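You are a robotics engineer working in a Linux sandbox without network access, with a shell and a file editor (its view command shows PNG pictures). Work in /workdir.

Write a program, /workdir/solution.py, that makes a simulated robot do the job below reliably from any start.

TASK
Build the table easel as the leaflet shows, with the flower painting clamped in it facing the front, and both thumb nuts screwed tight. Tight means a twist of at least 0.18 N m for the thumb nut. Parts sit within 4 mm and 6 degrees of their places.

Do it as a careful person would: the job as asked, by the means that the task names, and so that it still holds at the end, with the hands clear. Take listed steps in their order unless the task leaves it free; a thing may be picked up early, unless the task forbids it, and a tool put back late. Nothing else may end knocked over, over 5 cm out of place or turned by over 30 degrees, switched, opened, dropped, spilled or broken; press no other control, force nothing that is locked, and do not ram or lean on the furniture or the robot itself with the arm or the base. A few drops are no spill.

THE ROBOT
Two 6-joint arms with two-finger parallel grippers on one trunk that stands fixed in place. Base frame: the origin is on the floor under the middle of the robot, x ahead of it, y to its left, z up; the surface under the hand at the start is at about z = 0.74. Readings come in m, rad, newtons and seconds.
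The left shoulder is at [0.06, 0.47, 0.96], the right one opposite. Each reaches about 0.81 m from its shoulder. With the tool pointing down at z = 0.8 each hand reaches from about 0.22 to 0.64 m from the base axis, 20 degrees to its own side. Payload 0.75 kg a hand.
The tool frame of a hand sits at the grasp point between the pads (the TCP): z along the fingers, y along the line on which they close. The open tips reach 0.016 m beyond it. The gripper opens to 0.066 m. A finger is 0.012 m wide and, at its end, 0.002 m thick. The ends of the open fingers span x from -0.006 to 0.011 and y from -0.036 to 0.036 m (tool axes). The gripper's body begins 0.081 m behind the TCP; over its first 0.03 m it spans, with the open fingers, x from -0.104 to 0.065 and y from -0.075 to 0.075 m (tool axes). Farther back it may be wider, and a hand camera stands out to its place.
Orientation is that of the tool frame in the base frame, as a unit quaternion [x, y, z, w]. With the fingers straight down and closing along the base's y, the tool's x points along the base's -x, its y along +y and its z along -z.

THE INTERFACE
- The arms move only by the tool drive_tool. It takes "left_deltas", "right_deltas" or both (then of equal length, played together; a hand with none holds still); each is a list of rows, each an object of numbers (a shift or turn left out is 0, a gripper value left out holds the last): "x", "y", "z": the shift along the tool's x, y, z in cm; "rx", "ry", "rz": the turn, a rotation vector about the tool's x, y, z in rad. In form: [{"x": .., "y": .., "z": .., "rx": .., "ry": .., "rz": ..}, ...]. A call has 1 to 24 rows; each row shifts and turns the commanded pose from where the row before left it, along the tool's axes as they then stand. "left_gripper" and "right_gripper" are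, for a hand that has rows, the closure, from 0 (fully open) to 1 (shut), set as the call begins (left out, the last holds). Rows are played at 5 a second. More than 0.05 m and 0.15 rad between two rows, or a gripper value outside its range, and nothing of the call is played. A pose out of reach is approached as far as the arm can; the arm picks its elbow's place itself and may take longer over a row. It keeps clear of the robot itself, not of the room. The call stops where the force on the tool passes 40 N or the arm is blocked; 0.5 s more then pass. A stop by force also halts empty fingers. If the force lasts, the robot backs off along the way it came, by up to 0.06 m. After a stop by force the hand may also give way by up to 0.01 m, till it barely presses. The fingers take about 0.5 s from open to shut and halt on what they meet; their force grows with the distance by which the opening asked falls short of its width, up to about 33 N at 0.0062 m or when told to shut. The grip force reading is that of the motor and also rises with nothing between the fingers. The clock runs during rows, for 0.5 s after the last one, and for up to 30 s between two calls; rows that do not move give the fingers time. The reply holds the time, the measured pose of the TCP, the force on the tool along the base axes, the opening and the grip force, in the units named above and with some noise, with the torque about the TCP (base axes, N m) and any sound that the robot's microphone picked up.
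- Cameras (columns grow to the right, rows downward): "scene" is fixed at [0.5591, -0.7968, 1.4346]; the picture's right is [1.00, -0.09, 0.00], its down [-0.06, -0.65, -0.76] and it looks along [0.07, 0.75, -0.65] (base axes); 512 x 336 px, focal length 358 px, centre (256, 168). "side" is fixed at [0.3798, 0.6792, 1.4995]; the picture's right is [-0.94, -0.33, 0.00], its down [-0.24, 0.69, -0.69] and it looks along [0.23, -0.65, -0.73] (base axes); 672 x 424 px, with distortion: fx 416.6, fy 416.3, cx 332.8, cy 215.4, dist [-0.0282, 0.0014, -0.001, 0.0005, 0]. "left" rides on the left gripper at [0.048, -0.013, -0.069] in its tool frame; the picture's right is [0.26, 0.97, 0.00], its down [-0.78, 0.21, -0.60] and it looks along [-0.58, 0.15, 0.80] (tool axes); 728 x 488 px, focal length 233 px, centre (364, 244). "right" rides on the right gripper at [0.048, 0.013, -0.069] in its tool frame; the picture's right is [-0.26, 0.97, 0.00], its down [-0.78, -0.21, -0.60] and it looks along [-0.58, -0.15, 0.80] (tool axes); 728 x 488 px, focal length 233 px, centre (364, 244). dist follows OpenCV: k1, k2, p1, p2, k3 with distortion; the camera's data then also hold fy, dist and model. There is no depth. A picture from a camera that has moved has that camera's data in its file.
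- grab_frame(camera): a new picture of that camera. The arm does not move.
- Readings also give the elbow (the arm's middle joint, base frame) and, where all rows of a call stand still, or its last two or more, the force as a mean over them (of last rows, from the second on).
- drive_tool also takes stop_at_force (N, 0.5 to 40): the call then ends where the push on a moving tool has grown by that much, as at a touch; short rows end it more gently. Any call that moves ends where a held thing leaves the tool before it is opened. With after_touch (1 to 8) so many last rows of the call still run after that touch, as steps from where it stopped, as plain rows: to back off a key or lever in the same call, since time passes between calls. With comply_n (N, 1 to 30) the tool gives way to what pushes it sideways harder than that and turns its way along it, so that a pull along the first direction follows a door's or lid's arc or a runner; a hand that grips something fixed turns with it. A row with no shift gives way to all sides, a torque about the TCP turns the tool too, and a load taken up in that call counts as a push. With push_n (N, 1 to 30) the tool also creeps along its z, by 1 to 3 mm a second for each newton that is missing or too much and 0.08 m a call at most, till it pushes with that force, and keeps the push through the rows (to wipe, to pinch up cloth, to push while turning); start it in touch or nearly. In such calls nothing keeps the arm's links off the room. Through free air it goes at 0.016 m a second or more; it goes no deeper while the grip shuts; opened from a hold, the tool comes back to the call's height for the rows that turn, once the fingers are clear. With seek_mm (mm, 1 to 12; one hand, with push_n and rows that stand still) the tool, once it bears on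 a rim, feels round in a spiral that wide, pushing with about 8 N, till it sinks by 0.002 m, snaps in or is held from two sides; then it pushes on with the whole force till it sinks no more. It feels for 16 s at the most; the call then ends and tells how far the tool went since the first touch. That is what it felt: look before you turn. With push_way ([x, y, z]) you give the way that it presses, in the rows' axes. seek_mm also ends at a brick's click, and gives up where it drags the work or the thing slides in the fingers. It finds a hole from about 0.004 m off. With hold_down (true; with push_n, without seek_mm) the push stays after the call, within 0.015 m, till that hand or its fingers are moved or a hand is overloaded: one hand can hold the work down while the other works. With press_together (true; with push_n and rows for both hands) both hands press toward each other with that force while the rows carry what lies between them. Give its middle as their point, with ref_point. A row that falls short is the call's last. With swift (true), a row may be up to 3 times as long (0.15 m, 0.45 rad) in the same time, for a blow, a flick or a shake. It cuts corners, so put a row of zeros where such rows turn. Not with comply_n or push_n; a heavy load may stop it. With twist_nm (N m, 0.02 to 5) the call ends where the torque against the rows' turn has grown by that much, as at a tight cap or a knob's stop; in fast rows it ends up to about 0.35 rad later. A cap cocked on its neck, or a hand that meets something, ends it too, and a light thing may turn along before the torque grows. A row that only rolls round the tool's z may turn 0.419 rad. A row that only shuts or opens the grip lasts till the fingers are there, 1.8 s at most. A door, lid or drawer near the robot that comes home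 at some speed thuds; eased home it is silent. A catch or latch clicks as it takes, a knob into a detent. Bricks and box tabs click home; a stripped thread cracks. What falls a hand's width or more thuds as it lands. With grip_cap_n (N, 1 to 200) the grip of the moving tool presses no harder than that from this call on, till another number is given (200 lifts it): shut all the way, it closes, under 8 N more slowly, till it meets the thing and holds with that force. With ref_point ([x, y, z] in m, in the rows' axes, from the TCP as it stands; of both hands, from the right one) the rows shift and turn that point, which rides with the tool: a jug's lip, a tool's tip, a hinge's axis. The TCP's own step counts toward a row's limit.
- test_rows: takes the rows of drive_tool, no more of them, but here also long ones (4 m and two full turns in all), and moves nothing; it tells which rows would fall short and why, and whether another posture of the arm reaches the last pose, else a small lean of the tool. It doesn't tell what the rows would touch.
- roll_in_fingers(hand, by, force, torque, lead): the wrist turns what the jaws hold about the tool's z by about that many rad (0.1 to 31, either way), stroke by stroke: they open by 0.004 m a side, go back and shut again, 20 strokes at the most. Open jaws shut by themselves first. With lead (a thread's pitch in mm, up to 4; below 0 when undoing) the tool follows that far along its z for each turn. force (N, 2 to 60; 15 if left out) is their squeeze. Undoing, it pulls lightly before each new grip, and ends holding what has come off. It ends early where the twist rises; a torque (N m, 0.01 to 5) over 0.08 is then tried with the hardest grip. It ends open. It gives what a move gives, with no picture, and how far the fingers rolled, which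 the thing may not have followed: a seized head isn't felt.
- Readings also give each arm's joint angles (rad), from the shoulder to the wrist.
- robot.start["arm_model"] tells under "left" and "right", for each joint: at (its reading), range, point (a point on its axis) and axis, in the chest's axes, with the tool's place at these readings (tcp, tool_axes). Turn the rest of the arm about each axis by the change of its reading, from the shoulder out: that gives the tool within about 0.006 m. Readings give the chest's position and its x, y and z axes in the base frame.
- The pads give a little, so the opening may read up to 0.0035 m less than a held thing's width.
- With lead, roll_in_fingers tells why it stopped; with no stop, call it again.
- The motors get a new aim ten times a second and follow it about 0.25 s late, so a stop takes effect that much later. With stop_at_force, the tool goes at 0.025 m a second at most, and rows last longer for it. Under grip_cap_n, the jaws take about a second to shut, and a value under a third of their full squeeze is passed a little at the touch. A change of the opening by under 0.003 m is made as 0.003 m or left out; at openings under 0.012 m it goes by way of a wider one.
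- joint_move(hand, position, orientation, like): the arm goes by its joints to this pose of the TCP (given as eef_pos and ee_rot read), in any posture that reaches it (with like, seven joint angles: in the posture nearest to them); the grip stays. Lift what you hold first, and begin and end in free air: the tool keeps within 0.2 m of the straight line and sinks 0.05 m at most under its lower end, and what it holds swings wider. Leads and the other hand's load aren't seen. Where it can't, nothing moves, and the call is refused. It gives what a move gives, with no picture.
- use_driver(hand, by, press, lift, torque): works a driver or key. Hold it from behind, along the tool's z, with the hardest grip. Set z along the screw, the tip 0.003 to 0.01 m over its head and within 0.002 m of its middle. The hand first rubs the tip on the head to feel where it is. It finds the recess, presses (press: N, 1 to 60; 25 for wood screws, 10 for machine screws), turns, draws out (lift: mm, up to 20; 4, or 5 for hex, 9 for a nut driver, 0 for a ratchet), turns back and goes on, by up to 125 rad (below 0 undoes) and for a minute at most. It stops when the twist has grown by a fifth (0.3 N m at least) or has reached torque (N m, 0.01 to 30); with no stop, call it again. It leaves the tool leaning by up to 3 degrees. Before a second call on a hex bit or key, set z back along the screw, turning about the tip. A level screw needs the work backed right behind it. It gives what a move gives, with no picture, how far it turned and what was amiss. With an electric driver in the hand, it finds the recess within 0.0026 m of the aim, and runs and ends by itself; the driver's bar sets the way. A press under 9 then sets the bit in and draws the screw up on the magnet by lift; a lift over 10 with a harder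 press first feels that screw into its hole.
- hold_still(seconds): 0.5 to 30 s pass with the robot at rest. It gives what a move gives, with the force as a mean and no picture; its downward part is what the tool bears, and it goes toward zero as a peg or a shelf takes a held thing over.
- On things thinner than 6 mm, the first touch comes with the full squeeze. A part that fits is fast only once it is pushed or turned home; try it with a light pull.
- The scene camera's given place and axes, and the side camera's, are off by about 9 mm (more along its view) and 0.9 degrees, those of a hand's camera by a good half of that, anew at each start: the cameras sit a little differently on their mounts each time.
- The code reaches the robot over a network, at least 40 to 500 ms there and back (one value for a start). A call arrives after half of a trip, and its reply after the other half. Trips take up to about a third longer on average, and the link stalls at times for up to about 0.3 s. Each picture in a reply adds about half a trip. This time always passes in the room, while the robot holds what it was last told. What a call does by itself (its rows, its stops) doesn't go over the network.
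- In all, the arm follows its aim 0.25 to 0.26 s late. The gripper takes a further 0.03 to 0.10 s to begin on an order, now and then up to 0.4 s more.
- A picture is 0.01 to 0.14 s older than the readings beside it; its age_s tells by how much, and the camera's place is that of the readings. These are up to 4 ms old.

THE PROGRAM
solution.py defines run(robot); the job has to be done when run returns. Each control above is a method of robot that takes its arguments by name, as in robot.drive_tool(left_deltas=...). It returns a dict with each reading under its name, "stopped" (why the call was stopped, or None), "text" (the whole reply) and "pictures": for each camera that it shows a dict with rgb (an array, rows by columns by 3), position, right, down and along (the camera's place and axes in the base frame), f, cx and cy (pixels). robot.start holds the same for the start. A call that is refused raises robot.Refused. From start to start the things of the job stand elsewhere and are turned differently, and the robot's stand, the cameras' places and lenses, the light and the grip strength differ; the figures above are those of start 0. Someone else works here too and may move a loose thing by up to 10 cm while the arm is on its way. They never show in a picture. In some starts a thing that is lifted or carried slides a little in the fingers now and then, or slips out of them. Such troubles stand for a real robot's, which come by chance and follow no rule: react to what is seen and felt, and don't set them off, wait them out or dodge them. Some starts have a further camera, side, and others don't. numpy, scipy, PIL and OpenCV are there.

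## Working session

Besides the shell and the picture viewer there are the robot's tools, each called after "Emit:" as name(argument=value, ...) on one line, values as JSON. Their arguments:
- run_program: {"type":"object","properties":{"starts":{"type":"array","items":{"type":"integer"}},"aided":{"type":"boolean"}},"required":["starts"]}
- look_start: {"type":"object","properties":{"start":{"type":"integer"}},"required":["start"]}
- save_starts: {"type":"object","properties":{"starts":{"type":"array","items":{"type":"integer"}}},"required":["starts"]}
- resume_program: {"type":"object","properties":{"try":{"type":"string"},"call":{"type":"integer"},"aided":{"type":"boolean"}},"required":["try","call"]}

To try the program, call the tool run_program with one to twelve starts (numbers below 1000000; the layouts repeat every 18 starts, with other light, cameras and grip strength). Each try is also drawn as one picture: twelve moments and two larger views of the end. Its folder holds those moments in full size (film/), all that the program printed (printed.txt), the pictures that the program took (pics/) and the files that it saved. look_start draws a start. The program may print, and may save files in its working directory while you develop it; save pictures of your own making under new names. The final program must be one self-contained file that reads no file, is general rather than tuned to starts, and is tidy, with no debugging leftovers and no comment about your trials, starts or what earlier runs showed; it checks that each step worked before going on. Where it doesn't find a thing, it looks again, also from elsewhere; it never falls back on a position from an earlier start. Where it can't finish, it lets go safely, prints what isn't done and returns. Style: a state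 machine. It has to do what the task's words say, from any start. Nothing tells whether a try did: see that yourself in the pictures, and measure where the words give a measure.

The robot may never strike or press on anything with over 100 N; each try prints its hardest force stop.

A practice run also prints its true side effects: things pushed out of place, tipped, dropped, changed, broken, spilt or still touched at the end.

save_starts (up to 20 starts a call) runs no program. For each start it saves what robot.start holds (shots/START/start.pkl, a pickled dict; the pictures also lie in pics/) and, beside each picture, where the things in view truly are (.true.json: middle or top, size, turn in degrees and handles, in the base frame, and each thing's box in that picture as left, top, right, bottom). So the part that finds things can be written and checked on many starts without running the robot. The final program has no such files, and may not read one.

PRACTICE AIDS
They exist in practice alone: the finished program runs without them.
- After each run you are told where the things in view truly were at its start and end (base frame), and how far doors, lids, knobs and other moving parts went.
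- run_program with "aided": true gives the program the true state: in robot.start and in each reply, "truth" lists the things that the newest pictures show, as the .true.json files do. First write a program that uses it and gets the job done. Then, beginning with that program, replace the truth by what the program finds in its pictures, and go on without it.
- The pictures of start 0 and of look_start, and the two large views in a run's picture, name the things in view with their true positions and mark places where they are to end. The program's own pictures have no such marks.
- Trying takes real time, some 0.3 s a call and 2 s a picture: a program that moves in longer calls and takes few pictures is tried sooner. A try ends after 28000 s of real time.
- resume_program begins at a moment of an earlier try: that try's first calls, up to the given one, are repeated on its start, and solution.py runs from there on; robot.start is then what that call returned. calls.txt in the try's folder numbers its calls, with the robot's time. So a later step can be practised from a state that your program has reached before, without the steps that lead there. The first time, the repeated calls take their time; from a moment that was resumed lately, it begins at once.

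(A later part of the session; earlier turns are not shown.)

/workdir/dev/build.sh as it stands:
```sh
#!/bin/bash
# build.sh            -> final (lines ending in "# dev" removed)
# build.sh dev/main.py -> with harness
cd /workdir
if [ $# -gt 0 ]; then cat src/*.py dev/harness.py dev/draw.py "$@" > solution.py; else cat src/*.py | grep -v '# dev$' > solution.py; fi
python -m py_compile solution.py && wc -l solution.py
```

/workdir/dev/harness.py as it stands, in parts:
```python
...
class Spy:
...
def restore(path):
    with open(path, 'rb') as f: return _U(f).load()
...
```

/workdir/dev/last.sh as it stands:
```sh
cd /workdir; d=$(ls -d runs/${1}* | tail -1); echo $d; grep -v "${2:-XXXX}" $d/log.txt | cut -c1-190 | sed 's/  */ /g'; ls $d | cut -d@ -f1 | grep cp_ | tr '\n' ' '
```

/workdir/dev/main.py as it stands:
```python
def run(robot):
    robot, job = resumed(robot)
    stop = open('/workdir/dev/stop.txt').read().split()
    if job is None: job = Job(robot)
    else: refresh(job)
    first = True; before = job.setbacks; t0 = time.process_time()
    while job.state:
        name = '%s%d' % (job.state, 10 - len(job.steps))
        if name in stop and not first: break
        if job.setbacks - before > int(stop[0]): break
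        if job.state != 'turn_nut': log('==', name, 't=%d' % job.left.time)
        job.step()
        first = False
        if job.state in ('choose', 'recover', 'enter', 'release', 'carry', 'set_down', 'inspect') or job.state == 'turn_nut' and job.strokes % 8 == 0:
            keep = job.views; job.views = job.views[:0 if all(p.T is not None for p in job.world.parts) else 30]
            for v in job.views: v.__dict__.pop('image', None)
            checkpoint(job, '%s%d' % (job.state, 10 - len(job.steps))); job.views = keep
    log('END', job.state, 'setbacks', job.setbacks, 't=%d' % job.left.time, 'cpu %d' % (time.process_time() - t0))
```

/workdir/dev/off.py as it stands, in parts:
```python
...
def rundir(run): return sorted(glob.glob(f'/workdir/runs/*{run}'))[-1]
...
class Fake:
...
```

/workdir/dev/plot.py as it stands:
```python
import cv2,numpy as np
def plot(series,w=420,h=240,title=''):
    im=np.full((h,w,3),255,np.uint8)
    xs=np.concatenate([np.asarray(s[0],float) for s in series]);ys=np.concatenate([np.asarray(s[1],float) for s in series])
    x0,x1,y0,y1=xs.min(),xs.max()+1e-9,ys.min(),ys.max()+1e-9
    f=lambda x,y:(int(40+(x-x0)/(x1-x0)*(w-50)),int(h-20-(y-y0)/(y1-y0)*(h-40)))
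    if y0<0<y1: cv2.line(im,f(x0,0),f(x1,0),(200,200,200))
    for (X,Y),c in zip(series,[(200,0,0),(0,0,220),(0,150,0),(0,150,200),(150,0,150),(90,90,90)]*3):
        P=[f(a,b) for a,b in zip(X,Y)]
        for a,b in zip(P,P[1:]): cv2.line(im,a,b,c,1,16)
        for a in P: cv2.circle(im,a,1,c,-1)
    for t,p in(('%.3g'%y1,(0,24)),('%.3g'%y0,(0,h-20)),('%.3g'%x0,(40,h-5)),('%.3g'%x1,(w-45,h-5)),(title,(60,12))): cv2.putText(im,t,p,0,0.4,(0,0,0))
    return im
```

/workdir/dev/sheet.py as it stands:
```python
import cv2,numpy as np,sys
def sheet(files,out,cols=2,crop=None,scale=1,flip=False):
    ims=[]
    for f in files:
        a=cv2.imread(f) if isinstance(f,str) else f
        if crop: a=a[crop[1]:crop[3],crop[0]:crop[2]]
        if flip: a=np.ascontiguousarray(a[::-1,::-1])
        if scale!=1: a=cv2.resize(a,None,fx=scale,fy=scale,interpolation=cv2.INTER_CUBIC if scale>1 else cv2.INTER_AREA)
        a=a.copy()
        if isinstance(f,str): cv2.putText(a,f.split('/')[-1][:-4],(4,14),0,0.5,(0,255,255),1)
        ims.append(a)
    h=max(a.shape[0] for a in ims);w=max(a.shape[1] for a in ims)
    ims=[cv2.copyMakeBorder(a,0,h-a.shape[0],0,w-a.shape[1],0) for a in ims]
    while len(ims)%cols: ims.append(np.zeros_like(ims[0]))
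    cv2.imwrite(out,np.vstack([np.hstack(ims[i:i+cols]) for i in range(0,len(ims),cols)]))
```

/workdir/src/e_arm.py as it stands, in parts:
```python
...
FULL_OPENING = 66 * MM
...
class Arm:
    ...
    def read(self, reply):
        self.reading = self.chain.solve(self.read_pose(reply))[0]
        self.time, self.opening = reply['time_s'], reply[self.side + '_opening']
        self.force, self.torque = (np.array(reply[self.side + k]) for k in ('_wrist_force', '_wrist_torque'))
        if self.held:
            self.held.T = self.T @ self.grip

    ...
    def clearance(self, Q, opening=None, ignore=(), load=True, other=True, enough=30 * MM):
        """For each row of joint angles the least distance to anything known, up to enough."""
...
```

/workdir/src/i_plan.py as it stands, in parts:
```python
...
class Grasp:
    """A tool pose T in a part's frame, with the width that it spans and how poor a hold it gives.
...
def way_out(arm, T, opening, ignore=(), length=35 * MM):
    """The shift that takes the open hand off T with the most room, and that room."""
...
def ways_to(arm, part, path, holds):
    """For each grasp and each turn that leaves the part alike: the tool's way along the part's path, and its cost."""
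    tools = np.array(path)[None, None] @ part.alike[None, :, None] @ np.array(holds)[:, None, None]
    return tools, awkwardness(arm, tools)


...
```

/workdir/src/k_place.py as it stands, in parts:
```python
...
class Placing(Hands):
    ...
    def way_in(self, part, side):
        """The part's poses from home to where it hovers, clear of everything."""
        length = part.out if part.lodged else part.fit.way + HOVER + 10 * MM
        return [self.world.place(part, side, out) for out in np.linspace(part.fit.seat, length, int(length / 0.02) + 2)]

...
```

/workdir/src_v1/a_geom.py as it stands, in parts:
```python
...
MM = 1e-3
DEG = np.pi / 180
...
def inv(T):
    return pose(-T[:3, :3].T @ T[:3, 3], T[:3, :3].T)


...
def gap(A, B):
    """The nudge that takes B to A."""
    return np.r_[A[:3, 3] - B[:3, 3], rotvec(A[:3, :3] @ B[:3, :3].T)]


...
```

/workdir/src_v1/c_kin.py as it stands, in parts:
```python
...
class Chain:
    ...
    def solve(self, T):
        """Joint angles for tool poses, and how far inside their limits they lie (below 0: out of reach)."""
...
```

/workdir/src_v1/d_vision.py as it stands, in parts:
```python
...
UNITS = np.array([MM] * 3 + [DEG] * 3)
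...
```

Emit:
resume_program(try="039_start2", call=1298, aided=true)

```text
start 2: the program ran to its end; ended at 2991 s after 51 calls; force stops 0; side effects: none; picture: runs/043_start2/film.png
truly, at the start (base frame, m): easel upright middle [0.551, -0.224, 0.763], turned 176.0 degrees; stop pin middle [0.433, -0.296, 0.757], turned -103.0 degrees; easel upright middle [0.615, -0.228, 0.763], turned 176.0 degrees; stop pin middle [0.44, -0.35, 0.765], turned 61.0 degrees; easel ledge middle [0.487, 0.348, 0.761], turned -94.0 degrees; flower painting middle [0.682, 0.336, 0.808], turned -94.0 degrees; canvas clamp middle [0.568, 0.343, 0.757], turned -94.0 degrees; head rail middle [0.634, 0.339, 0.755], turned -94.0 degrees; thumb nut middle [0.463, -0.251, 0.756], turned -36.0 degrees; thumb nut middle [0.475, -0.312, 0.756], turned 86.0 degrees; rail board middle [0.578, 0.342, 0.754], turned -94.0 degrees; upright board middle [0.543, -0.223, 0.754], turned -94.0 degrees; easel base middle [0.594, 0.045, 0.765], turned -90.0 degrees
truly, at the end (base frame, m): easel upright middle [0.538, 0.105, 0.875], turned -65.0 degrees; easel upright middle [0.587, -0.004, 0.875], turned -66.0 degrees; easel ledge middle [0.556, 0.047, 0.834], turned -66.0 degrees; flower painting middle [0.548, 0.046, 0.895], turned -66.0 degrees; canvas clamp middle [0.556, 0.047, 0.958], turned -66.0 degrees; head rail middle [0.562, 0.05, 0.987], turned -66.0 degrees; thumb nut middle [0.587, -0.004, 1.002], turned 1.0 degrees; thumb nut middle [0.538, 0.105, 1.002], turned -5.0 degrees; rail board middle [0.58, 0.343, 0.754], turned -92.0 degrees; upright board middle [0.543, -0.223, 0.754], turned -94.0 degrees
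The easel is built and both thumb nuts are tight.
```

```bash
cd /workdir && dev/last.sh 043 "locate" | head -50
```

```text
runs/043_start2
[1298] resumed /workdir/runs/039_start2/cp_1298_choose10@28231_3848_3889_10427_3846_-3924_10418.pkl 5
[1298] == choose10 t=2823
[1298] == see_pin10 t=2823
[1303] sight [0.69, 0.7, 0.7]
[1303] pin -1 right 0.79 0.0 [-6.8 -7.1 2. ] ([0.5], ([0.557, 0.047], -65.0))
[1307] == choose10 t=2855
[1307] == see_pin10 t=2855
[1310] sight [0.64, 0.62, 0.62]
[1310] pin 1 left 0.91 4.5 [-7. 7.1 0.7] ([4.6], ([0.557, 0.047], -65.0))
[1310] == press_pin10 t=2866
[1310] poke 1 right 2.5 [-0.2 0. -1. 0. 1. 0. 1. 0. -0.2]
[1321] poke 10.0 [-10.3 0.8 -0.2]
[1322] poke 8.25 [-9.1 0.6 0.1]
[1323] poke 6.5 [-6.7 0.7 0.2]
[1324] poke 4.75 [-4.9 1.9 1.1]
[1325] poke 3.0 [-3.9 2.6 0.9]
[1326] stir 1.5 [-3.5 2.8 -1.5]
[1327] stir 3.0 [-0.3 2.1 1.1]
[1328] stir 3.0 [2.1 3.2 1.8]
[1332] == see_pin10 t=2921
[1335] sight [0.57, 0.67, 0.66]
[1335] pin 1 left 0.88 0.0 [-7.1 6.8 1.6] ([0.8], ([0.558, 0.048], -66.0))
[1337] == choose10 t=2943
[1337] == inspect10 t=2943
[1337] == see_pin10 t=2943
[1340] sight [0.68, 0.67, 0.67]
[1340] pin -1 right 0.86 0.0 [-6.3 -7.7 0.5] ([0.4], ([0.558, 0.048], -66.0))
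[1342] == choose10 t=2961
[1342] == inspect10 t=2961
[1349] END None setbacks 0 t=2991 cpu 15
cp_1307_choose10 cp_1337_choose10 cp_1337_inspect10 cp_1342_choose10 cp_1342_inspect10 
```

```bash
cd /workdir && echo "7" > dev/stop.txt && dev/build.sh dev/main.py
```

```text
2536 solution.py
```

Emit:
run_program(starts=[18,5,6,11,13,16], aided=true)

```text
start 18: the program ran to its end; ended at 1788 s after 757 calls; force stops 0; side effects: easel canvas is still touched; picture: runs/044_start18/film.png
truly, at the start (base frame, m): easel upright middle [0.557, -0.282, 0.763], turned -180.0 degrees; stop pin middle [0.454, -0.152, 0.765], turned 72.0 degrees; easel upright middle [0.621, -0.281, 0.763], turned -180.0 degrees; stop pin middle [0.51, -0.133, 0.757], turned 164.0 degrees; easel ledge middle [0.478, 0.291, 0.761], turned -93.0 degrees; flower painting middle [0.674, 0.28, 0.808], turned -93.0 degrees; canvas clamp middle [0.559, 0.286, 0.757], turned -93.0 degrees; head rail middle [0.625, 0.283, 0.755], turned -93.0 degrees; thumb nut middle [0.487, -0.307, 0.756], turned 90.0 degrees; thumb nut middle [0.507, -0.417, 0.756], turned 84.0 degrees; easel base middle [0.594, -0.005, 0.765], turned -90.0 degrees; rail board middle [0.57, 0.286, 0.754], turned -93.0 degrees; upright board middle [0.549, -0.281, 0.754], turned -90.0 degrees
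truly, at the end (base frame, m): easel upright middle [0.542, 0.058, 0.875], turned -64.0 degrees; stop pin middle [0.589, -0.053, 0.815], turned 117.0 degrees; easel upright middle [0.595, -0.05, 0.876], turned -64.0 degrees; stop pin middle [0.534, 0.054, 0.815], turned -66.0 degrees; easel ledge middle [0.562, 0.001, 0.834], turned -64.0 degrees; flower painting middle [0.496, 0.282, 0.837], turned -90.0 degrees; canvas clamp middle [0.559, 0.286, 0.757], turned -93.0 degrees; head rail middle [0.626, 0.283, 0.755], turned -93.0 degrees; thumb nut middle [0.487, -0.307, 0.756], turned 90.0 degrees; thumb nut middle [0.507, -0.417, 0.756], turned 84.0 degrees; rail board middle [0.57, 0.286, 0.754], turned -93.0 degrees; cork ring middle [0.759, 0.305, 0.744], turned 90.0 degrees; cork ring middle [0.744, 0.225, 0.744], turned 90.0 degrees; upright board middle [0.549, -0.281, 0.754], turned -90.0 degrees; violet print cap middle [0.759, 0.135, 0.746], turned -90.0 degrees; roller axle middle [0.824, 0.605, 0.763], turned 180.0 degrees
check: the stop pin is not in its place
enter: the left arm cannot reach along a straight way
carry: the painting cannot be brought home as it lies in the fingers
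carry: the painting cannot be brought home as it lies in the fingers
carry: the painting cannot be brought home as it lies in the fingers
carry: the painting cannot be brought home as it lies in the fingers
carry: the painting cannot be brought home as it lies in the fingers
carry: the painting cannot be brought home as it lies in the fingers

start 5: the program ran to its end; ended at 2917 s after 1204 calls; force stops 0; side effects: none; picture: runs/044_start5/film.png
truly, at the start (base frame, m): easel upright middle [0.505, -0.213, 0.763], turned 175.0 degrees; stop pin middle [0.397, -0.146, 0.757], turned 74.0 degrees; easel upright middle [0.569, -0.218, 0.763], turned 175.0 degrees; stop pin middle [0.402, -0.083, 0.757], turned 121.0 degrees; easel ledge middle [0.409, 0.34, 0.761], turned -92.0 degrees; flower painting middle [0.605, 0.331, 0.808], turned -92.0 degrees; canvas clamp middle [0.49, 0.336, 0.757], turned -92.0 degrees; head rail middle [0.55, 0.401, 0.755], turned -95.0 degrees; thumb nut middle [0.454, -0.208, 0.756], turned 157.0 degrees; thumb nut middle [0.435, -0.277, 0.756], turned 10.0 degrees; rail board middle [0.501, 0.336, 0.754], turned -92.0 degrees; easel base middle [0.544, 0.095, 0.765], turned -90.0 degrees; upright board middle [0.497, -0.212, 0.754], turned -95.0 degrees; violet print cap middle [0.709, 0.235, 0.746], turned -90.0 degrees
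truly, at the end (base frame, m): easel upright middle [0.507, 0.137, 0.875], turned -65.0 degrees; stop pin middle [0.501, 0.135, 0.815], turned -62.0 degrees; easel upright middle [0.558, 0.029, 0.875], turned -65.0 degrees; stop pin middle [0.552, 0.026, 0.815], turned -67.0 degrees; easel ledge middle [0.526, 0.08, 0.834], turned -65.0 degrees; flower painting middle [0.517, 0.075, 0.895], turned -65.0 degrees; canvas clamp middle [0.525, 0.08, 0.958], turned -65.0 degrees; head rail middle [0.532, 0.083, 0.987], turned -65.0 degrees; thumb nut middle [0.557, 0.029, 1.004], turned 134.0 degrees; thumb nut middle [0.507, 0.137, 1.002], turned 26.0 degrees; rail board middle [0.5, 0.336, 0.754], turned -93.0 degrees; upright board middle [0.497, -0.212, 0.754], turned -95.0 degrees; cork ring middle [0.709, 0.405, 0.744], turned 90.0 degrees; easel base middle [0.528, 0.081, 0.765], turned -65.0 degrees
see_pin: no camera gets a view of the stop pin
see_pin: no camera gets a view of the stop pin
enter: the right arm cannot reach along a straight way
carry: the thumb nut cannot be brought home as it lies in the fingers
see_pin: no camera gets a view of the stop pin
see_pin: no camera gets a view of the stop pin
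see_pin: no camera gets a view of the stop pin
see_pin: no camera gets a view of the stop pin

start 6: the program ran to its end; ended at 2698 s after 1287 calls; force stops 0; side effects: none; picture: runs/044_start6/film.png
truly, at the start (base frame, m): easel upright middle [0.552, -0.25, 0.763], turned 175.0 degrees; stop pin middle [0.465, -0.121, 0.766], turned 158.0 degrees; easel upright middle [0.616, -0.255, 0.763], turned 175.0 degrees; stop pin middle [0.436, -0.226, 0.757], turned 144.0 degrees; easel ledge middle [0.461, 0.364, 0.761], turned 80.0 degrees; flower painting middle [0.661, 0.3, 0.808], turned -97.0 degrees; canvas clamp middle [0.547, 0.314, 0.757], turned -97.0 degrees; head rail middle [0.613, 0.306, 0.755], turned -97.0 degrees; thumb nut middle [0.481, -0.268, 0.756], turned 85.0 degrees; thumb nut middle [0.462, -0.318, 0.756], turned 160.0 degrees; upright board middle [0.544, -0.248, 0.754], turned -95.0 degrees; easel base middle [0.594, 0.045, 0.765], turned -90.0 degrees; violet bottle cap middle [0.731, -0.084, 0.746], turned -21.0 degrees; rail board middle [0.558, 0.313, 0.754], turned -97.0 degrees
truly, at the end (base frame, m): easel upright middle [0.545, 0.1, 0.876], turned -69.0 degrees; stop pin middle [0.583, -0.014, 0.815], turned 113.0 degrees; easel upright middle [0.588, -0.012, 0.876], turned -69.0 degrees; stop pin middle [0.539, 0.098, 0.815], turned 113.0 degrees; easel ledge middle [0.56, 0.042, 0.834], turned -69.0 degrees; flower painting middle [0.55, 0.038, 0.895], turned -69.0 degrees; canvas clamp middle [0.559, 0.041, 0.958], turned -69.0 degrees; head rail middle [0.566, 0.043, 0.987], turned -69.0 degrees; thumb nut middle [0.544, 0.1, 1.002], turned 125.0 degrees; thumb nut middle [0.587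, -0.012, 1.002], turned 104.0 degrees; rail board middle [0.558, 0.313, 0.754], turned -97.0 degrees; upright board middle [0.544, -0.248, 0.754], turned -95.0 degrees
take: the ledge is no longer where it was
The easel is built and both thumb nuts are tight.

start 11: the program ran to its end; ended at 2457 s after 1057 calls; force stops 0; side effects: none; picture: runs/044_start11/film.png
truly, at the start (base frame, m): easel upright middle [0.516, -0.319, 0.763], turned 178.0 degrees; stop pin middle [0.399, -0.281, 0.757], turned -124.0 degrees; easel upright middle [0.58, -0.321, 0.763], turned 178.0 degrees; stop pin middle [0.48, -0.196, 0.765], turned 159.0 degrees; easel ledge middle [0.413, 0.18, 0.761], turned -89.0 degrees; flower painting middle [0.609, 0.182, 0.808], turned -89.0 degrees; canvas clamp middle [0.494, 0.181, 0.757], turned -89.0 degrees; head rail middle [0.561, 0.182, 0.755], turned -89.0 degrees; thumb nut middle [0.446, -0.341, 0.756], turned 88.0 degrees; thumb nut middle [0.427, -0.462, 0.754], turned 134.0 degrees; easel base middle [0.544, -0.055, 0.765], turned -90.0 degrees; rail board middle [0.505, 0.181, 0.754], turned -89.0 degrees; upright board middle [0.508, -0.318, 0.754], turned -92.0 degrees; violet print cap middle [0.709, 0.085, 0.746], turned -90.0 degrees; cork ring middle [0.694, 0.175, 0.744], turned 90.0 degrees; violet bottle cap middle [0.681, -0.184, 0.746], turned -21.0 degrees
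truly, at the end (base frame, m): easel upright middle [0.51, 0.008, 0.875], turned -78.0 degrees; stop pin middle [0.53, -0.111, 0.815], turned 103.0 degrees; easel upright middle [0.536, -0.109, 0.875], turned -78.0 degrees; stop pin middle [0.504, 0.007, 0.815], turned -77.0 degrees; easel ledge middle [0.516, -0.052, 0.834], turned -78.0 degrees; flower painting middle [0.508, -0.052, 0.895], turned -78.0 degrees; canvas clamp middle [0.515, -0.053, 0.958], turned -78.0 degrees; head rail middle [0.523, -0.05, 0.987], turned -78.0 degrees; thumb nut middle [0.446, -0.341, 0.756], turned 88.0 degrees; thumb nut middle [0.51, 0.008, 1.002], turned -109.0 degrees; easel base middle [0.518, -0.051, 0.765], turned -78.0 degrees; rail board middle [0.504, 0.181, 0.754], turned -89.0 degrees; violet print cap middle [0.709, 0.085, 0.746], turned -90.0 degrees; white bottle cap middle [0.709, -0.119, 0.746], turned 77.0 degrees; cork ring middle [0.694, 0.175, 0.744], turned 90.0 degrees; upright board middle [0.508, -0.318, 0.754], turned -92.0 degrees
carry: the painting cannot be brought home as it lies in the fingers
carry: the painting cannot be brought home as it lies in the fingers
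see_pin: no camera gets a view of the stop pin
see_pin: no camera gets a view of the stop pin
take: the head rail is no longer where it was
take: the head rail is no longer where it was
press_pin: the right arm finds no free way
see_pin: the left arm finds no free way

start 13: the program ran to its end; ended at 320 s after 105 calls; force stops 0; side effects: none; picture: runs/044_start13/film.png
truly, at the start (base frame, m): easel upright middle [0.551, -0.219, 0.763], turned 178.0 degrees; stop pin middle [0.444, -0.34, 0.765], turned 129.0 degrees; easel upright middle [0.615, -0.222, 0.763], turned 178.0 degrees; stop pin middle [0.507, -0.426, 0.746], turned 1.0 degrees; easel ledge middle [0.474, 0.314, 0.761], turned -98.0 degrees; flower painting middle [0.668, 0.287, 0.808], turned -98.0 degrees; canvas clamp middle [0.555, 0.303, 0.757], turned -98.0 degrees; head rail middle [0.623, 0.342, 0.755], turned 87.0 degrees; thumb nut middle [0.495, -0.229, 0.756], turned 105.0 degrees; thumb nut middle [0.481, -0.284, 0.756], turned -33.0 degrees; upright board middle [0.543, -0.219, 0.754], turned -92.0 degrees; easel base middle [0.594, 0.045, 0.765], turned -90.0 degrees; rail board middle [0.565, 0.302, 0.754], turned -98.0 degrees
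truly, at the end (base frame, m): easel upright middle [0.551, -0.219, 0.763], turned 178.0 degrees; stop pin middle [0.444, -0.34, 0.765], turned 129.0 degrees; easel upright middle [0.615, -0.222, 0.763], turned 178.0 degrees; stop pin middle [0.507, -0.426, 0.746], turned 1.0 degrees; easel ledge middle [0.474, 0.314, 0.761], turned -98.0 degrees; flower painting middle [0.668, 0.287, 0.808], turned -98.0 degrees; canvas clamp middle [0.555, 0.303, 0.757], turned -98.0 degrees; head rail middle [0.623, 0.342, 0.755], turned 87.0 degrees; thumb nut middle [0.495, -0.229, 0.756], turned 105.0 degrees; thumb nut middle [0.481, -0.284, 0.756], turned -33.0 degrees; easel base middle [0.594, 0.045, 0.765], turned -90.0 degrees; rail board middle [0.565, 0.302, 0.754], turned -98.0 degrees; upright board middle [0.543, -0.219, 0.754], turned -92.0 degrees; white bottle cap middle [0.759, -0.019, 0.746], turned 77.0 degrees; violet bottle cap middle [0.731, -0.084, 0.746], turned -21.0 degrees; violet print cap middle [0.759, 0.185, 0.746], turned -90.0 degrees
draw_base: no hand can take hold of the base
draw_base: no hand can take hold of the base
draw_base: no hand can take hold of the base
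draw_base: no hand can take hold of the base
draw_base: no hand can take hold of the base
draw_base: no hand can take hold of the base
draw_base: no hand can take hold of the base
draw_base: no hand can take hold of the base

start 16: the program ran to its end; ended at 247 s after 84 calls; force stops 0; side effects: none; picture: runs/044_start16/film.png
truly, at the start (base frame, m): easel upright middle [0.554, -0.351, 0.763], turned -177.0 degrees; stop pin middle [0.515, -0.235, 0.755], turned -90.0 degrees; easel upright middle [0.618, -0.347, 0.763], turned -177.0 degrees; stop pin middle [0.446, -0.409, 0.757], turned 127.0 degrees; easel ledge middle [0.46, 0.316, 0.761], turned -72.0 degrees; flower painting middle [0.675, 0.248, 0.808], turned -87.0 degrees; canvas clamp middle [0.56, 0.241, 0.757], turned -87.0 degrees; head rail middle [0.626, 0.245, 0.755], turned -87.0 degrees; thumb nut middle [0.482, -0.352, 0.756], turned 73.0 degrees; thumb nut middle [0.508, -0.473, 0.756], turned -125.0 degrees; upright board middle [0.546, -0.351, 0.754], turned -87.0 degrees; easel base middle [0.594, -0.055, 0.765], turned -90.0 degrees; rail board middle [0.57, 0.242, 0.754], turned -87.0 degrees
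truly, at the end (base frame, m): easel upright middle [0.554, -0.351, 0.763], turned -177.0 degrees; stop pin middle [0.515, -0.235, 0.755], turned -90.0 degrees; easel upright middle [0.618, -0.347, 0.763], turned -177.0 degrees; stop pin middle [0.446, -0.409, 0.757], turned 127.0 degrees; easel ledge middle [0.46, 0.316, 0.761], turned -72.0 degrees; flower painting middle [0.675, 0.248, 0.808], turned -87.0 degrees; canvas clamp middle [0.56, 0.241, 0.757], turned -87.0 degrees; head rail middle [0.626, 0.245, 0.755], turned -87.0 degrees; thumb nut middle [0.482, -0.352, 0.756], turned 73.0 degrees; thumb nut middle [0.508, -0.473, 0.756], turned -125.0 degrees; easel base middle [0.594, -0.055, 0.765], turned -90.0 degrees; white bottle cap middle [0.759, -0.119, 0.746], turned 77.0 degrees; violet bottle cap middle [0.731, -0.184, 0.746], turned -21.0 degrees; violet print cap middle [0.759, 0.085, 0.746], turned -90.0 degrees; upright board middle [0.546, -0.351, 0.754], turned -87.0 degrees; rail board middle [0.57, 0.242, 0.754], turned -87.0 degrees
draw_base: no hand can take hold of the base
draw_base: no hand can take hold of the base
draw_base: no hand can take hold of the base
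draw_base: no hand can take hold of the base
draw_base: no hand can take hold of the base
draw_base: no hand can take hold of the base
draw_base: no hand can take hold of the base
draw_base: no hand can take hold of the base
```

```bash
cd /workdir; dev/last.sh 044_start13 | head -30; dev/last.sh 044_start16 | head -20; dev/last.sh 044_start18 "  in \|confirm\|locate\|  poke\|stir\|dragged" | sed -n '/take5\|choose5/,$p' | head -60
```

```text
runs/044_start13
[0] == survey0 t=0
[59] painted 0.22
[59] found ba88 pa92 up74 le97 cl97 up95 up98 he98 ra131 st68 st0 th80 th67
[59] == choose0 t=182
[59] == seek0 t=182
[65] seek stop pin [ 691.1 -194.2 775.8] ba88 pa92 up74 le97 cl97 up95 up98 he98 ra131 st68 st0 th80 th67
[66] == choose0 t=227
[66] == seek0 t=227
[70] seek stop pin [ 612.5 -372.5 760. ] ba88 pa92 up74 le97 cl97 up95 up98 he98 ra131 st68 st0 th80 th67
[71] == choose0 t=240
[71] == seek0 t=240
[75] seek stop pin [ 460. -360. 760.] ba88 pa92 up74 le97 cl97 up95 up98 he98 ra131 st68 st0 th80 th67
[76] == choose0 t=255
[76] == seek0 t=255
[80] seek stop pin [ 480. -462.5 760. ] ba88 pa92 up74 le97 cl97 up95 up98 he98 ra131 st68 st76 th80 th67
[81] == choose0 t=268
[81] == draw_base0 t=268
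[81] TROUBLE no hand can take hold of the base
[81] == recover0 t=268
[86] sight [0.78]
[86] easel [606.1 47.7 739.5 -0. -0.1 0.4] [-0.2 -0.1 -0.5 -0. -0.1 0. ]
[87] == choose0 t=289
[87] == draw_base0 t=289
[87] TROUBLE no hand can take hold of the base
[87] == recover0 t=289
[89] sight [0.77]
[89] easel [606.3 47.9 740.1 -0. -0.2 0.3] [ 0.1 0.3 0.7 0. -0.1 -0.1]
[90] == choose0 t=295
[90] == draw_base0 t=295
runs/044_start16
[0] == survey0 t=0
[62] painted 0.22
[62] found ba98 pa94 up77 le92 cl93 up96 up98 he99 ra130 st84 st74 th83 th75
[62] == choose0 t=182
[62] == draw_base0 t=182
[62] TROUBLE no hand can take hold of the base
[62] == recover0 t=182
[65] sight [0.78]
[65] easel [601.2 -59.8 740.1 -0. -0. -0.1] [-0.4 -0.6 0.1 -0. -0. -0.1]
[66] == choose0 t=219
[66] == draw_base0 t=219
[66] TROUBLE no hand can take hold of the base
[66] == recover0 t=219
[68] sight [0.77]
[68] easel [601.9 -59.1 740.2 -0.1 -0.2 0. ] [ 0.7 0.7 0.1 -0. -0.2 0.1]
[69] == choose0 t=223
[69] == draw_base0 t=223
[69] TROUBLE no hand can take hold of the base
[69] == recover0 t=223
[525] == choose5 t=1222
[525] == spot5 t=1222
[530] spot painting 1.01 [-1. 0.4 -0.7] 0.93
[531] == choose5 t=1236
[531] plan painting left 10.25 inf 8 [ 0. -25. 105.] [-0. -0.8 0.6 -1. -0. -0.1 0.1 -0.6 -0.8]
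[531] == take5 t=1236
[536] reach painting 0.99 [ 0.7 -0.4 1.2] [-0.4 0.4 1.5 0.3 0.3 -0.2]
[539] reach painting 0.98 [-0. -0.4 -0.1] [ 0.4 -0.6 0.6 0. -0.4 -0.3]
[540] at grasp [-0.4 -0.4 -0.2 -0. -0.1 -0.3]
[541] shut 16.0 9.2
[544] hold [0.98] 177 [ 0.4 -1.5 2.7 0. 0.7 0. ]
[545] == carry5 t=1273
[546] glance 0.73 [ 0.7 -0.7 -0.4]
[546] carry 3.52 0 [ -42.7 50.6 33.4 -11.5 60.3 -156.3]
[553] == align5 t=1307
[555] see [ 4.5 1.7 29.4 0.1 -0.6 0.1] ba55/211 le86/183 up50/5 up59/195 st76/10 pa86/268 14.1
[563] see [ 0.7 0.3 5.8 0.2 -0.5 -0.1] ba52/218 le82/136 up60/186 st76/10 pa90/174 14.1
[571] see [ 1.5 0.8 14.4 -0.5 -1.3 0.8] ba58/216 le82/140 up66/178 st66/12 pa89/270 14.1
[579] see [12.6 1.1 27.3 -1.1 1.1 0.4] ba60/214 le87/190 up40/7 up48/184 st71/11 pa79/238 14.1
[580] == enter5 t=1342
[592] see [ 1. 7.7 5.8 1.5 -0.8 -0.7] ba53/221 le67/144 up62/187 st14/11 pa77/171 14.1
[595] TROUBLE the left arm cannot reach along a straight way
[595] == recover5 t=1367
[612] sight [0.76]
[612] easel [565.2 10.2 739.8 0.1 0.2 26.7] [-1.9 7. -2.1 0.2 0.4 0. ]
[613] == carry5 t=1406
[616] glance 0.72 [ 2. -0.9 -0.8]
[616] TROUBLE the painting cannot be brought home as it lies in the fingers
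[617] == recover5 t=1417
[617] == set_down5 t=1417
[617] set down painting [485. 252.5 747.9 0. 0. 0.4] 4.05
[623] == choose5 t=1437
[623] == see_pin5 t=1437
[628] sight [0.69, 0.7, 0.7]
[628] pin -1 left 0.72 0.5 [-6.6 7.4 1.1] ([0.6], ([0.564, 0.002], -64.0))
[632] == choose5 t=1474
[632] == see_pin5 t=1474
[635] sight [0.61, 0.61, 0.6]
[635] pin 1 left 0.89 0.75 [-7.5 6.5 1.2] ([3.2], ([0.564, 0.002], -64.0))
[637] == choose5 t=1497
[637] == spot5 t=1497
[641] spot painting 1.03 [-0.5 0.9 -3. ] 0.36
[642] == choose5 t=1507
[642] plan painting left 4.16 inf 0 [ 0. 78. 105.] [ 0. -0.1 1. -1. -0. -0. 0. -1. -0.1]
[642] == take5 t=1507
[647] reach painting 0.85 [ 0.2 -3.9 0.5] [-0.4 -4. -0.4 -0.5 -0.1 0.3]
[649] reach painting 0.57 [-0.1 -0.2 -0. ] [-0.4 0.5 0.9 -0.2 -0.3 -0. ]
[650] at grasp [-0.1 0.8 -0.2 -0. 0. 0.2]
[651] shut 14.1 33.1
[653] hold [0.89] 122 [ 0.3 0.6 -1.4 0. 0. 0.5]
[654] == carry5 t=1537
[655] glance 0.71 [ 1. -0.1 -1.7]
[655] TROUBLE the painting cannot be brought home as it lies in the fingers
[656] == recover5 t=1537
[656] == set_down5 t=1537
[656] set down painting [485. 262.5 747.9 0. 0. 0.4] 3.73
[661] == choose5 t=1555
[661] == spot5 t=1555
[667] spot painting 0.89 [-0.2 2.8 -1.7] 0.12
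[668] == choose5 t=1570
```

```bash
cd /workdir && cat dev/off.py; cat dev/ideal.py; cat dev/s15.py; ls runs/044_start18 | grep cp_ | cut -d@ -f1 | tr '\n' ' '
```

```text
"""Offline: load src + harness; replies(run) ; replay(run, checkpoint)"""
import sys,pickle,glob,json,time,os
sys.path.insert(0,'/workdir/dev')
from sheet import sheet
from plot import plot
OFFLINE=True
for _f in sorted(glob.glob('/workdir/src/*.py'))+['/workdir/dev/harness.py','/workdir/dev/draw.py']:
    exec(compile(open(_f).read(),_f,'exec'),globals())
def rundir(run): return sorted(glob.glob(f'/workdir/runs/*{run}'))[-1]
def replies(run):
    out={}
    with open(rundir(run)+'/replies.pkl','rb') as f:
        while True:
            try: n,name,kw,r=pickle.load(f)
            except (EOFError,pickle.UnpicklingError): return out
            out[n]=(name,kw,r)
def decode(r):
    r=dict(r)
    if r.get('pictures'): r['pictures']={c:dict(p,rgb=cv2.imdecode(p['rgb'],1)) for c,p in r['pictures'].items()}
    return r
class Done(BaseException): pass
class Fake:
    class Refused(Exception): pass
    def __init__(s,run,n=None,until=None):
        s.R=replies(run);s.n=min(s.R) if n is None else n;s.start=decode(s.R[min(s.R)][2]);s.until=until or max(s.R)
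    def __getattr__(s,name):
        def call(**kw):
            s.n+=1
            if s.n>s.until: raise Done(f'end {s.n}')
            if s.R[s.n][0]!=name: raise Done(f'diverged at {s.n}: {name} vs {s.R[s.n][0]}')
            return decode(s.R[s.n][2])
        return call
def load_cp(run,name,until=None):
    p=sorted(glob.glob(rundir(run)+f'/cp_*{name}*.pkl'))[-1];n=int(os.path.basename(p)[3:7])
    Spy(Fake(run,n,until),n);return restore(p)
def truth_of(start):
    T={}
    for f in glob.glob(f'/workdir/shots/{start%18}/pics/*.true.json'):
        for t in json.load(open(f))['things']: T[(t['name'],tuple(t['centre']))]=t
    return list(T.values())
"""A world made from the truth of a layout (for offline planning studies)."""
NAMES={'upright':'easel upright','stop pin':'stop pin','ledge':'easel ledge','painting':'flower painting','clamp':'canvas clamp','head rail':'head rail','thumb nut':'thumb nut','base':'easel base','upright board':'upright board','rail board':'rail board'}
class Still:
    def __init__(s,K): s.start=pickle.load(open(f'/workdir/shots/{K}/start.pkl','rb'))
def ideal(K):
    E=Eyes(Still(K)); W=E.world; T=truth_of(K); used=[]
    for p in W.parts:
        c=[t for t in T if t['name']==NAMES[p.name] and t not in used]
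        if not c:
            t=[t for t in T if t['name']=='flower painting'][0]; R=about(2,(t['yaw']+90)*DEG)
            W.lay(p,(t['centre']-R@[0.105,0,0])[:2],R); continue
        t=c[0]; used.append(t); R=about(2,(t['yaw']+90)*DEG)
        if p in W.uprights: R=about(2,(t['yaw']+90)*DEG)@about(1,np.pi/2)
        if p in W.pins and t['tilt']>45: R=about(2,t['yaw']*DEG)@about(1,np.pi/2)
        p.T=pose(R=R); p.T=shifted(p.T,t['centre']-p.middle())
    for a in E.arms:
        out=unit([1,-0.25*np.sign(a.chain.shoulder[1]),0]); a.reading=a.chain.solve(pose(a.chain.shoulder+0.33*out+0.08*Z,np.column_stack([-out,np.cross(out,-Z),-Z])))[0]
    return E
"""Whole-job planning on ideal worlds."""
exec(open('/workdir/dev/off.py').read()); exec(open('/workdir/dev/ideal.py').read().replace('Eyes(','Job('))
log=lambda *a:0
for K in map(int,sys.argv[1:]):
    J=ideal(K); W=J.world; W.home=W.base.T; t=time.process_time()
    g=J.stand(); c=pose((BASE.low+BASE.high)/2); row=[K,mm(inv(W.home@c)@g@c)[[0,1,5]].round()]; W.base.T=g
    for parts,J.side in J.steps:
        cost,best,part=min(((*J.direct_plan(p),p) for p in parts if not p.built),key=lambda p:p[0])
        s='%s:%s%.1f'%(part.name[-3:],best[0].side[0] if best else '-',cost)+('L' if best and best[1].lean else '')
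        if cost>6: s+='/%.1f'%J.stopover_plan(part)[0]
        row.append(s); part.built,part.side=True,J.side; part.out=part.fit.seat; part.T=W.place(part,J.side,part.out)
    for nut in W.nuts:
        st,arm=J.best_stroke(nut); row.append('%s%d'%(arm.side[0],len(st)))
    for pin in W.pins:
        c,arm,poke=J.best_poke(pin); row.append('p%.1f%s'%(c,arm and arm.side[0])+(str(int(np.degrees(np.arccos(-poke[2,0])))) if arm else ''))
    print(*row,'%ds'%(time.process_time()-t),flush=True)
cp_0057_choose0 cp_0086_choose0 cp_0092_choose0 cp_0103_carry0 cp_0126_enter0 cp_0173_release0 cp_0182_choose1 cp_0188_choose1 cp_0205_carry1 cp_0218_enter1 cp_0239_release1 cp_0248_choose2 cp_0254_choose2 cp_0269_carry2 cp_0282_enter2 cp_0312_release2 cp_0321_choose3 cp_0326_choose3 cp_0331_choose3 cp_0343_carry3 cp_0357_enter3 cp_0385_release3 cp_0404_recover3 cp_0408_choose3 cp_0415_choose3 cp_0426_release3 cp_0432_choose4 cp_0437_choose4 cp_0442_choose4 cp_0454_carry4 cp_0472_enter4 cp_0517_release4 cp_0525_choose5 cp_0531_choose5 cp_0545_carry5 cp_0580_enter5 cp_0595_recover5 cp_0613_carry5 cp_0617_recover5 cp_0617_set_down5 cp_0623_choose5 cp_0632_choose5 cp_0637_choose5 cp_0642_choose5 cp_0654_carry5 cp_0656_recover5 cp_0656_set_down5 cp_0661_choose5 cp_0668_choose5 cp_0682_carry5 cp_0684_recover5 cp_0684_set_down5 cp_0689_choose5 cp_0696_choose5 cp_0708_carry5 cp_0710_recover5 cp_0710_set_down5 cp_0715_choose5 cp_0721_choose5 cp_0731_carry5 cp_0733_recover5 cp_0733_set_down5 cp_0738_choose5 cp_0744_choose5 cp_0755_carry5 cp_0757_recover5 
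```

```bash
cd /workdir && for s in 5 11 6; do dev/last.sh 044_start$s "  in \|confirm\|locate\|  poke\|stir\|dragged\|\] turn \|\] see \|reach\|at grasp\|shut\|sight\|glance\|hold\|== " | head -64 | cut -c1-130| grep -v "^cp_" | grep "plan\|TROUBLE\|runs\|carry\|drag\|END\|stroke"; done
```

```text
runs/044_start5
[60] drag left [ 0. 41.5 47.6 95.8 95.8 -47.3] [-20.6 -17.9 0. 0. 0. 22. ]
[90] plan upright right 0.93 inf 0 [ 0. 0. 130.] [-0.1 -1. -0.3 -1. 0.1 -0. 0. 0.3 -1. ]
[105] carry 0.55 0 [ 64. 58.6 46.1 -84.1 37.3 -85.1]
[162] plan upright right 0.19 inf 0 [ 0. 0. 130.] [-0.1 -1. -0.1 -1. 0.1 -0. 0. 0.1 -1. ]
[177] carry 0.0 0 [ 53.8 46.3 76.9 -127.4 37.1 -42. ]
[230] plan stop pin right 1.81 inf 0 [ 0. 0. 27.] [ 0.9 -0.2 0.4 -0.2 -1. 0. 0.4 -0.1 -0.9]
[240] carry 1.69 12 [ 60.9 59.8 73.1 -149.5 35.2 -140.5]
[283] plan stop pin right 0.98 inf 0 [ 0. 0. 27.] [ 1. 0.2 -0. 0.2 -1. -0. -0. 0. -1. ]
[300] carry 0.67 18 [ 57.3 59.4 84.8 -140.9 60.2 158.1]
[365] plan ledge left 1.43 inf 0 [-7.5 84. 14. ] [ 0. 0.5 -0.9 1. -0. 0. -0. -0.9 -0.5]
[379] carry 0.0 0 [-24. 7.2 104.4 -68.6 36.1 86.4]
[454] plan painting left 0.5 inf 0 [ 0. 0. 105.] [-0. -1. 0.3 -1. 0. -0. -0. -0.3 -1. ]
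[470] carry 0.47 0 [ -41.3 39.5 47.5 -3.5 78.7 -157.3]
[547] TROUBLE no camera gets a view of the stop pin
[561] plan clamp left 1.18 inf 0 [-7.5 15. 11. ] [-0. -0.9 0.5 -1. 0. -0. -0. -0.5 -0.9]
[572] carry 0.01 0 [ -34.9 27.2 61. -14.1 65. -149.3]
[625] plan head rail left 1.06 inf 0 [ 0. -60. 10.] [ 0.1 0.9 -0.5 1. -0.1 0. -0. -0.5 -0.9]
[639] carry 0.0 1 [-32.5 20.6 70.5 -14.8 63.1 34.3]
[685] drag left [ 0. 92.8 45.6 85.5 85.5 -57.1] [-20.6 -17.9 0. 0. 0. 22. ]
[718] TROUBLE no camera gets a view of the stop pin
[732] plan thumb nut right 2.37 inf 0 [ 0. 0. 11.] [-0.4 0.4 -0.8 0.7 0.7 0. 0.6 -0.6 -0.5]
[744] carry 1.45 3 [53. 50.5 33.7 6.4 35.3 -7.2]
[777] TROUBLE the thumb nut cannot be brought home as it lies in the fingers
[796] plan thumb nut left 0.81 inf 0 [ 0. 0. 11.] [ 0.9 -0.1 0.5 -0.1 -1. 0. 0.5 -0.1 -0.9]
[811] carry 0.04 31 [-40.9 17.6 75.7 11.3 58.8 159.1]
[851] TROUBLE no camera gets a view of the stop pin
[860] stroke left 17 45.44
[977] TROUBLE no camera gets a view of the stop pin
runs/044_start11
[70] drag right [ 0. -94.4 43.2 -100.8 -100.8 -41.8] [-30.2 1.2 0. 0. 0. 16. ]
[102] plan upright right 0.17 inf 0 [ 0. 0. 110.] [-0. -0.7 -0.7 -1. 0. -0. 0. 0.7 -0.7]
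[114] carry 0.0 1 [ 55.9 41. 65.6 -42.4 44.9 -114.3]
[172] plan upright right 0.17 inf 0 [ 0. 0. 110.] [-0. -1. -0.3 -1. 0. -0. 0. 0.3 -1. ]
[191] carry 0.0 1 [ 49.4 32. 103.6 -121.9 44.1 -38.1]
[264] plan stop pin right 1.35 inf 0 [ 0. 0. 27.] [-1. 0. -0.1 0. 1. 0. 0.1 0. -1. ]
[273] carry 1.21 12 [ 63.8 56.4 90. -127.9 63.6 34.3]
[329] plan stop pin right 0.98 inf 0 [ 0. 0. 27.] [ 1. -0.2 0. -0.2 -1. -0. 0. 0. -1. ]
[340] carry 0.63 1 [ 54.5 51.2 109.1 -136.2 75.2 156.5]
[405] plan ledge left 1.43 inf 0 [-7.5 84. 14. ] [ 0. 0.5 -0.9 1. 0. 0. 0. -0.9 -0.5]
[419] carry 0.0 0 [-34.3 25.1 77.7 -59.7 42.1 76. ]
[501] plan painting left 4.38 inf 0 [ 0. 78. 105.] [-0. -0.1 1. -1. -0. -0. 0. -1. -0.1]
[516] TROUBLE the painting cannot be brought home as it lies in the fingers
[534] plan painting right 2.73 inf 0 [ 0. 25. 105.] [ 0. 0.9 0.5 1. -0. 0. 0. 0.5 -0.9]
[550] TROUBLE the painting cannot be brought home as it lies in the fingers
[568] TROUBLE no camera gets a view of the stop pin
[572] TROUBLE no camera gets a view of the stop pin
[590] plan painting right 2.66 inf 0 [ 0. 25. 105.] [ 0.6 -0.6 0.6 -0.7 -0.7 -0. 0.4 -0.4 -0.8]
[602] carry 2.67 0 [ 34. 40.1 53.6 36.3 72.9 102.1]
[650] plan clamp left 1.6 inf 0 [-7.5 30. 11. ] [-0. 0.6 -0.8 1. 0. 0. 0. -0.8 -0.6]
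[662] carry 0.11 0 [-39.2 36.3 55.1 -39.2 49.7 52.9]
[721] plan head rail left 2.61 inf 0 [ 0. -60. 10.] [ 0. 0.5 -0.9 1. 0. 0. 0. -0.9 -0.5]
[728] TROUBLE the head rail is no longer where it was
[737] plan head rail left 2.44 inf 0 [ 0. 75. 10.] [ 0. 0.5 -0.9 1. 0. 0. 0. -0.9 -0.5]
[744] TROUBLE the head rail is no longer where it was
[752] plan head rail left 3.0 inf 0 [ 0. -75. 10.] [-0. 0.6 -0.8 1. 0. 0. 0. -0.8 -0.6]
[765] carry 0.29 1 [-35.5 28.8 68.2 -44.2 47.3 61.3]
[813] plan thumb nut right 0.24 inf 0 [ 0. 0. 11.] [-0.3 -0.9 0.3 -0.9 0.4 0.1 -0.2 -0.3 -0.9]
[823] carry 0.01 20 [ 51.1 31.3 60.8 -18. 45.3 -154.6]
[866] stroke left 15 52.62
runs/044_start6
[61] drag left [ 0. 86.3 49.4 110.4 110.4 -29.6] [-35.4 -6.1 0. 0. 0. 22. ]
[96] plan upright right 0.21 inf 0 [ 0. 0. 130.] [-0.1 -1. -0.1 -1. 0.1 -0. 0. 0.1 -1. ]
[111] carry 0.03 1 [ 59.2 54.5 59.9 -111. 37. -59. ]
[171] plan upright right 0.22 inf 0 [ 0. 0. 110.] [-0. -0.7 -0.7 -1. 0.1 -0. 0.1 0.7 -0.7]
[184] carry 0.05 0 [ 45.3 45. 58. -24.8 36.3 -144.3]
[244] plan stop pin right 1.5 inf 0 [ 0. 0. 27.] [-1. -0.2 0.3 -0.2 1. 0. -0.3 -0. -1. ]
[254] carry 1.17 30 [ 57.6 58.7 79. -150.5 44.3 -139.1]
[344] plan stop pin right 1.74 inf 0 [ 0. 0. 27.] [ 0. -1. -0. -1. -0. -0.1 0.1 0. -1. ]
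[362] carry 0.67 0 [ 51.9 58.2 87.8 -144.8 61. 161. ]
[414] plan ledge left 1.43 inf 0 [-7.5 84. 14. ] [-0.1 -0.5 -0.9 -1. 0.2 -0. 0.1 0.9 -0.5]
[420] TROUBLE the ledge is no longer where it was
[429] plan ledge left 1.59 inf 0 [-7.5 84. 14. ] [-0.1 -0.6 -0.8 -1. 0.2 0. 0.1 0.8 -0.6]
[448] carry 0.38 0 [-26.7 19.5 81.8 -47. 45.3 65.1]
[540] plan painting left 8.18 inf 8 [ 0. -25. 105.] [-0.1 -0.8 0.6 -1. 0. -0.1 0.1 -0.6 -0.8]
[558] carry 0.82 0 [ -39.7 43.1 46.4 -16.1 58.3 -146.5]
[617] plan clamp left 0.7 inf 0 [-7.5 0. 11. ] [-0.1 -0.7 0.7 -1. 0.1 -0. -0.1 -0.7 -0.7]
[629] carry 0.2 0 [ -33.9 36. 52.2 -27.8 55.5 -138.1]
[693] plan head rail left 0.79 inf 0 [ 0. 0. 10.] [-0.1 -0.7 0.7 -1. 0.1 -0. -0.1 -0.7 -0.7]
[711] carry 0.35 1 [ -32.8 38.2 48.7 -29.2 57.8 -137.5]
[772] plan thumb nut right 1.9 inf 0 [ 0. 0. 11.] [-0.5 0.1 -0.9 0.2 1. -0. 0.8 -0.1 -0.5]
[785] carry 0.81 3 [48.7 46.3 41.4 6.9 31.9 -7.7]
[818] stroke left 17 45.09
[889] stroke left 17 45.09
[955] plan thumb nut right 1.22 inf 0 [ 0. 0. 11.] [-0.1 -0.5 -0.8 -1. 0.2 -0. 0.1 0.8 -0.6]
[968] carry 0.15 2 [41.1 37.1 53.8 0.1 36.6 -0.1]
[1000] stroke right 9 52.63
[1095] stroke right 9 52.61
[1287] END None setbacks 1 t=2698 cpu 170
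```

```bash
cd /workdir && cat > dev/u1.py <<'EOF'
exec(open('/workdir/dev/off.py').read())
for run,cp in (('044_start18','0654_carry'),('044_start11','05*_carry5'),):
  for f in sorted(glob.glob(rundir(run)+f'/cp_{cp}*.pkl')):
    n=int(os.path.basename(f)[3:7]); Spy(Fake(run,n,None),n); J=restore(f)
    arm,part=J.arm,J.part
    held=Grasp(inv(arm.grip),arm.opening)
    path=J.way_in(part,J.side)
    tools,costs=ways_to(arm,part,path,[held.T])
    print(n,'costs',costs, 'plan diff', gap(held.T,J.grasp.seated)/UNITS)
    Q,m=arm.chain.solve(tools[0,0]); print((Q/DEG).round(),m/DEG)
    print('way_out',way_out(arm,tools[0,0,0],min(held.width+8*MM,FULL_OPENING),[part]))
    print('clear',arm.clearance(Q,held.width,[part],False,False,9*MM)/MM)
    t2,c2=ways_to(arm,part,path,[J.grasp.seated]); Q,m=arm.chain.solve(t2[0,0]); print('planned',c2,arm.clearance(Q,held.width,[part],False,False,9*MM)/MM)
EOF
python dev/u1.py
```

```text
654 costs [[0.]] plan diff [ 0.7 -2.3 -0.3 -0.   0.6 -0.1]
[[ -30.   33.  103. -133.   48.  -31.]
 [ -31.   31.  103. -133.   46.  -30.]
 [ -33.   28.  106. -135.   45.  -29.]] [32.8 33.  31. ]
way_out (array([-0.,  0.,  0.]), np.float64(-0.0011205673323413429))
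clear [-1.1  0.7  9. ]
planned [[0.]] [1.2 1.7 9. ]
515 costs [[0.]] plan diff [ 0.6 -0.1  0.2 -0.1  0.7 -0.3]
[[ -33.   37.   95. -120.   52.  -41.]
 [ -33.   35.   96. -119.   51.  -40.]
 [ -35.   32.   99. -121.   49.  -39.]] [31.3 33.4 36.9]
way_out (array([-0.,  0.,  0.]), np.float64(0.0009567879498443099))
clear [1.  1.2 9. ]
planned [[0.]] [1.1 1.7 9. ]
549 costs [[2.7]] plan diff [ 0.4 -0.6  0.4 -0.2  0.4  0.2]
[[ 36.  54.  31.  28.  85. 112.]
 [ 36.  49.  36.  27.  81. 110.]
 [ 37.  43.  45.  27.  79. 110.]] [ 2.1  7.8 16.3]
way_out (None, -inf)
clear [5.9 9.  9. ]
planned [[1.5]] [5.3 9.  9. ]
```

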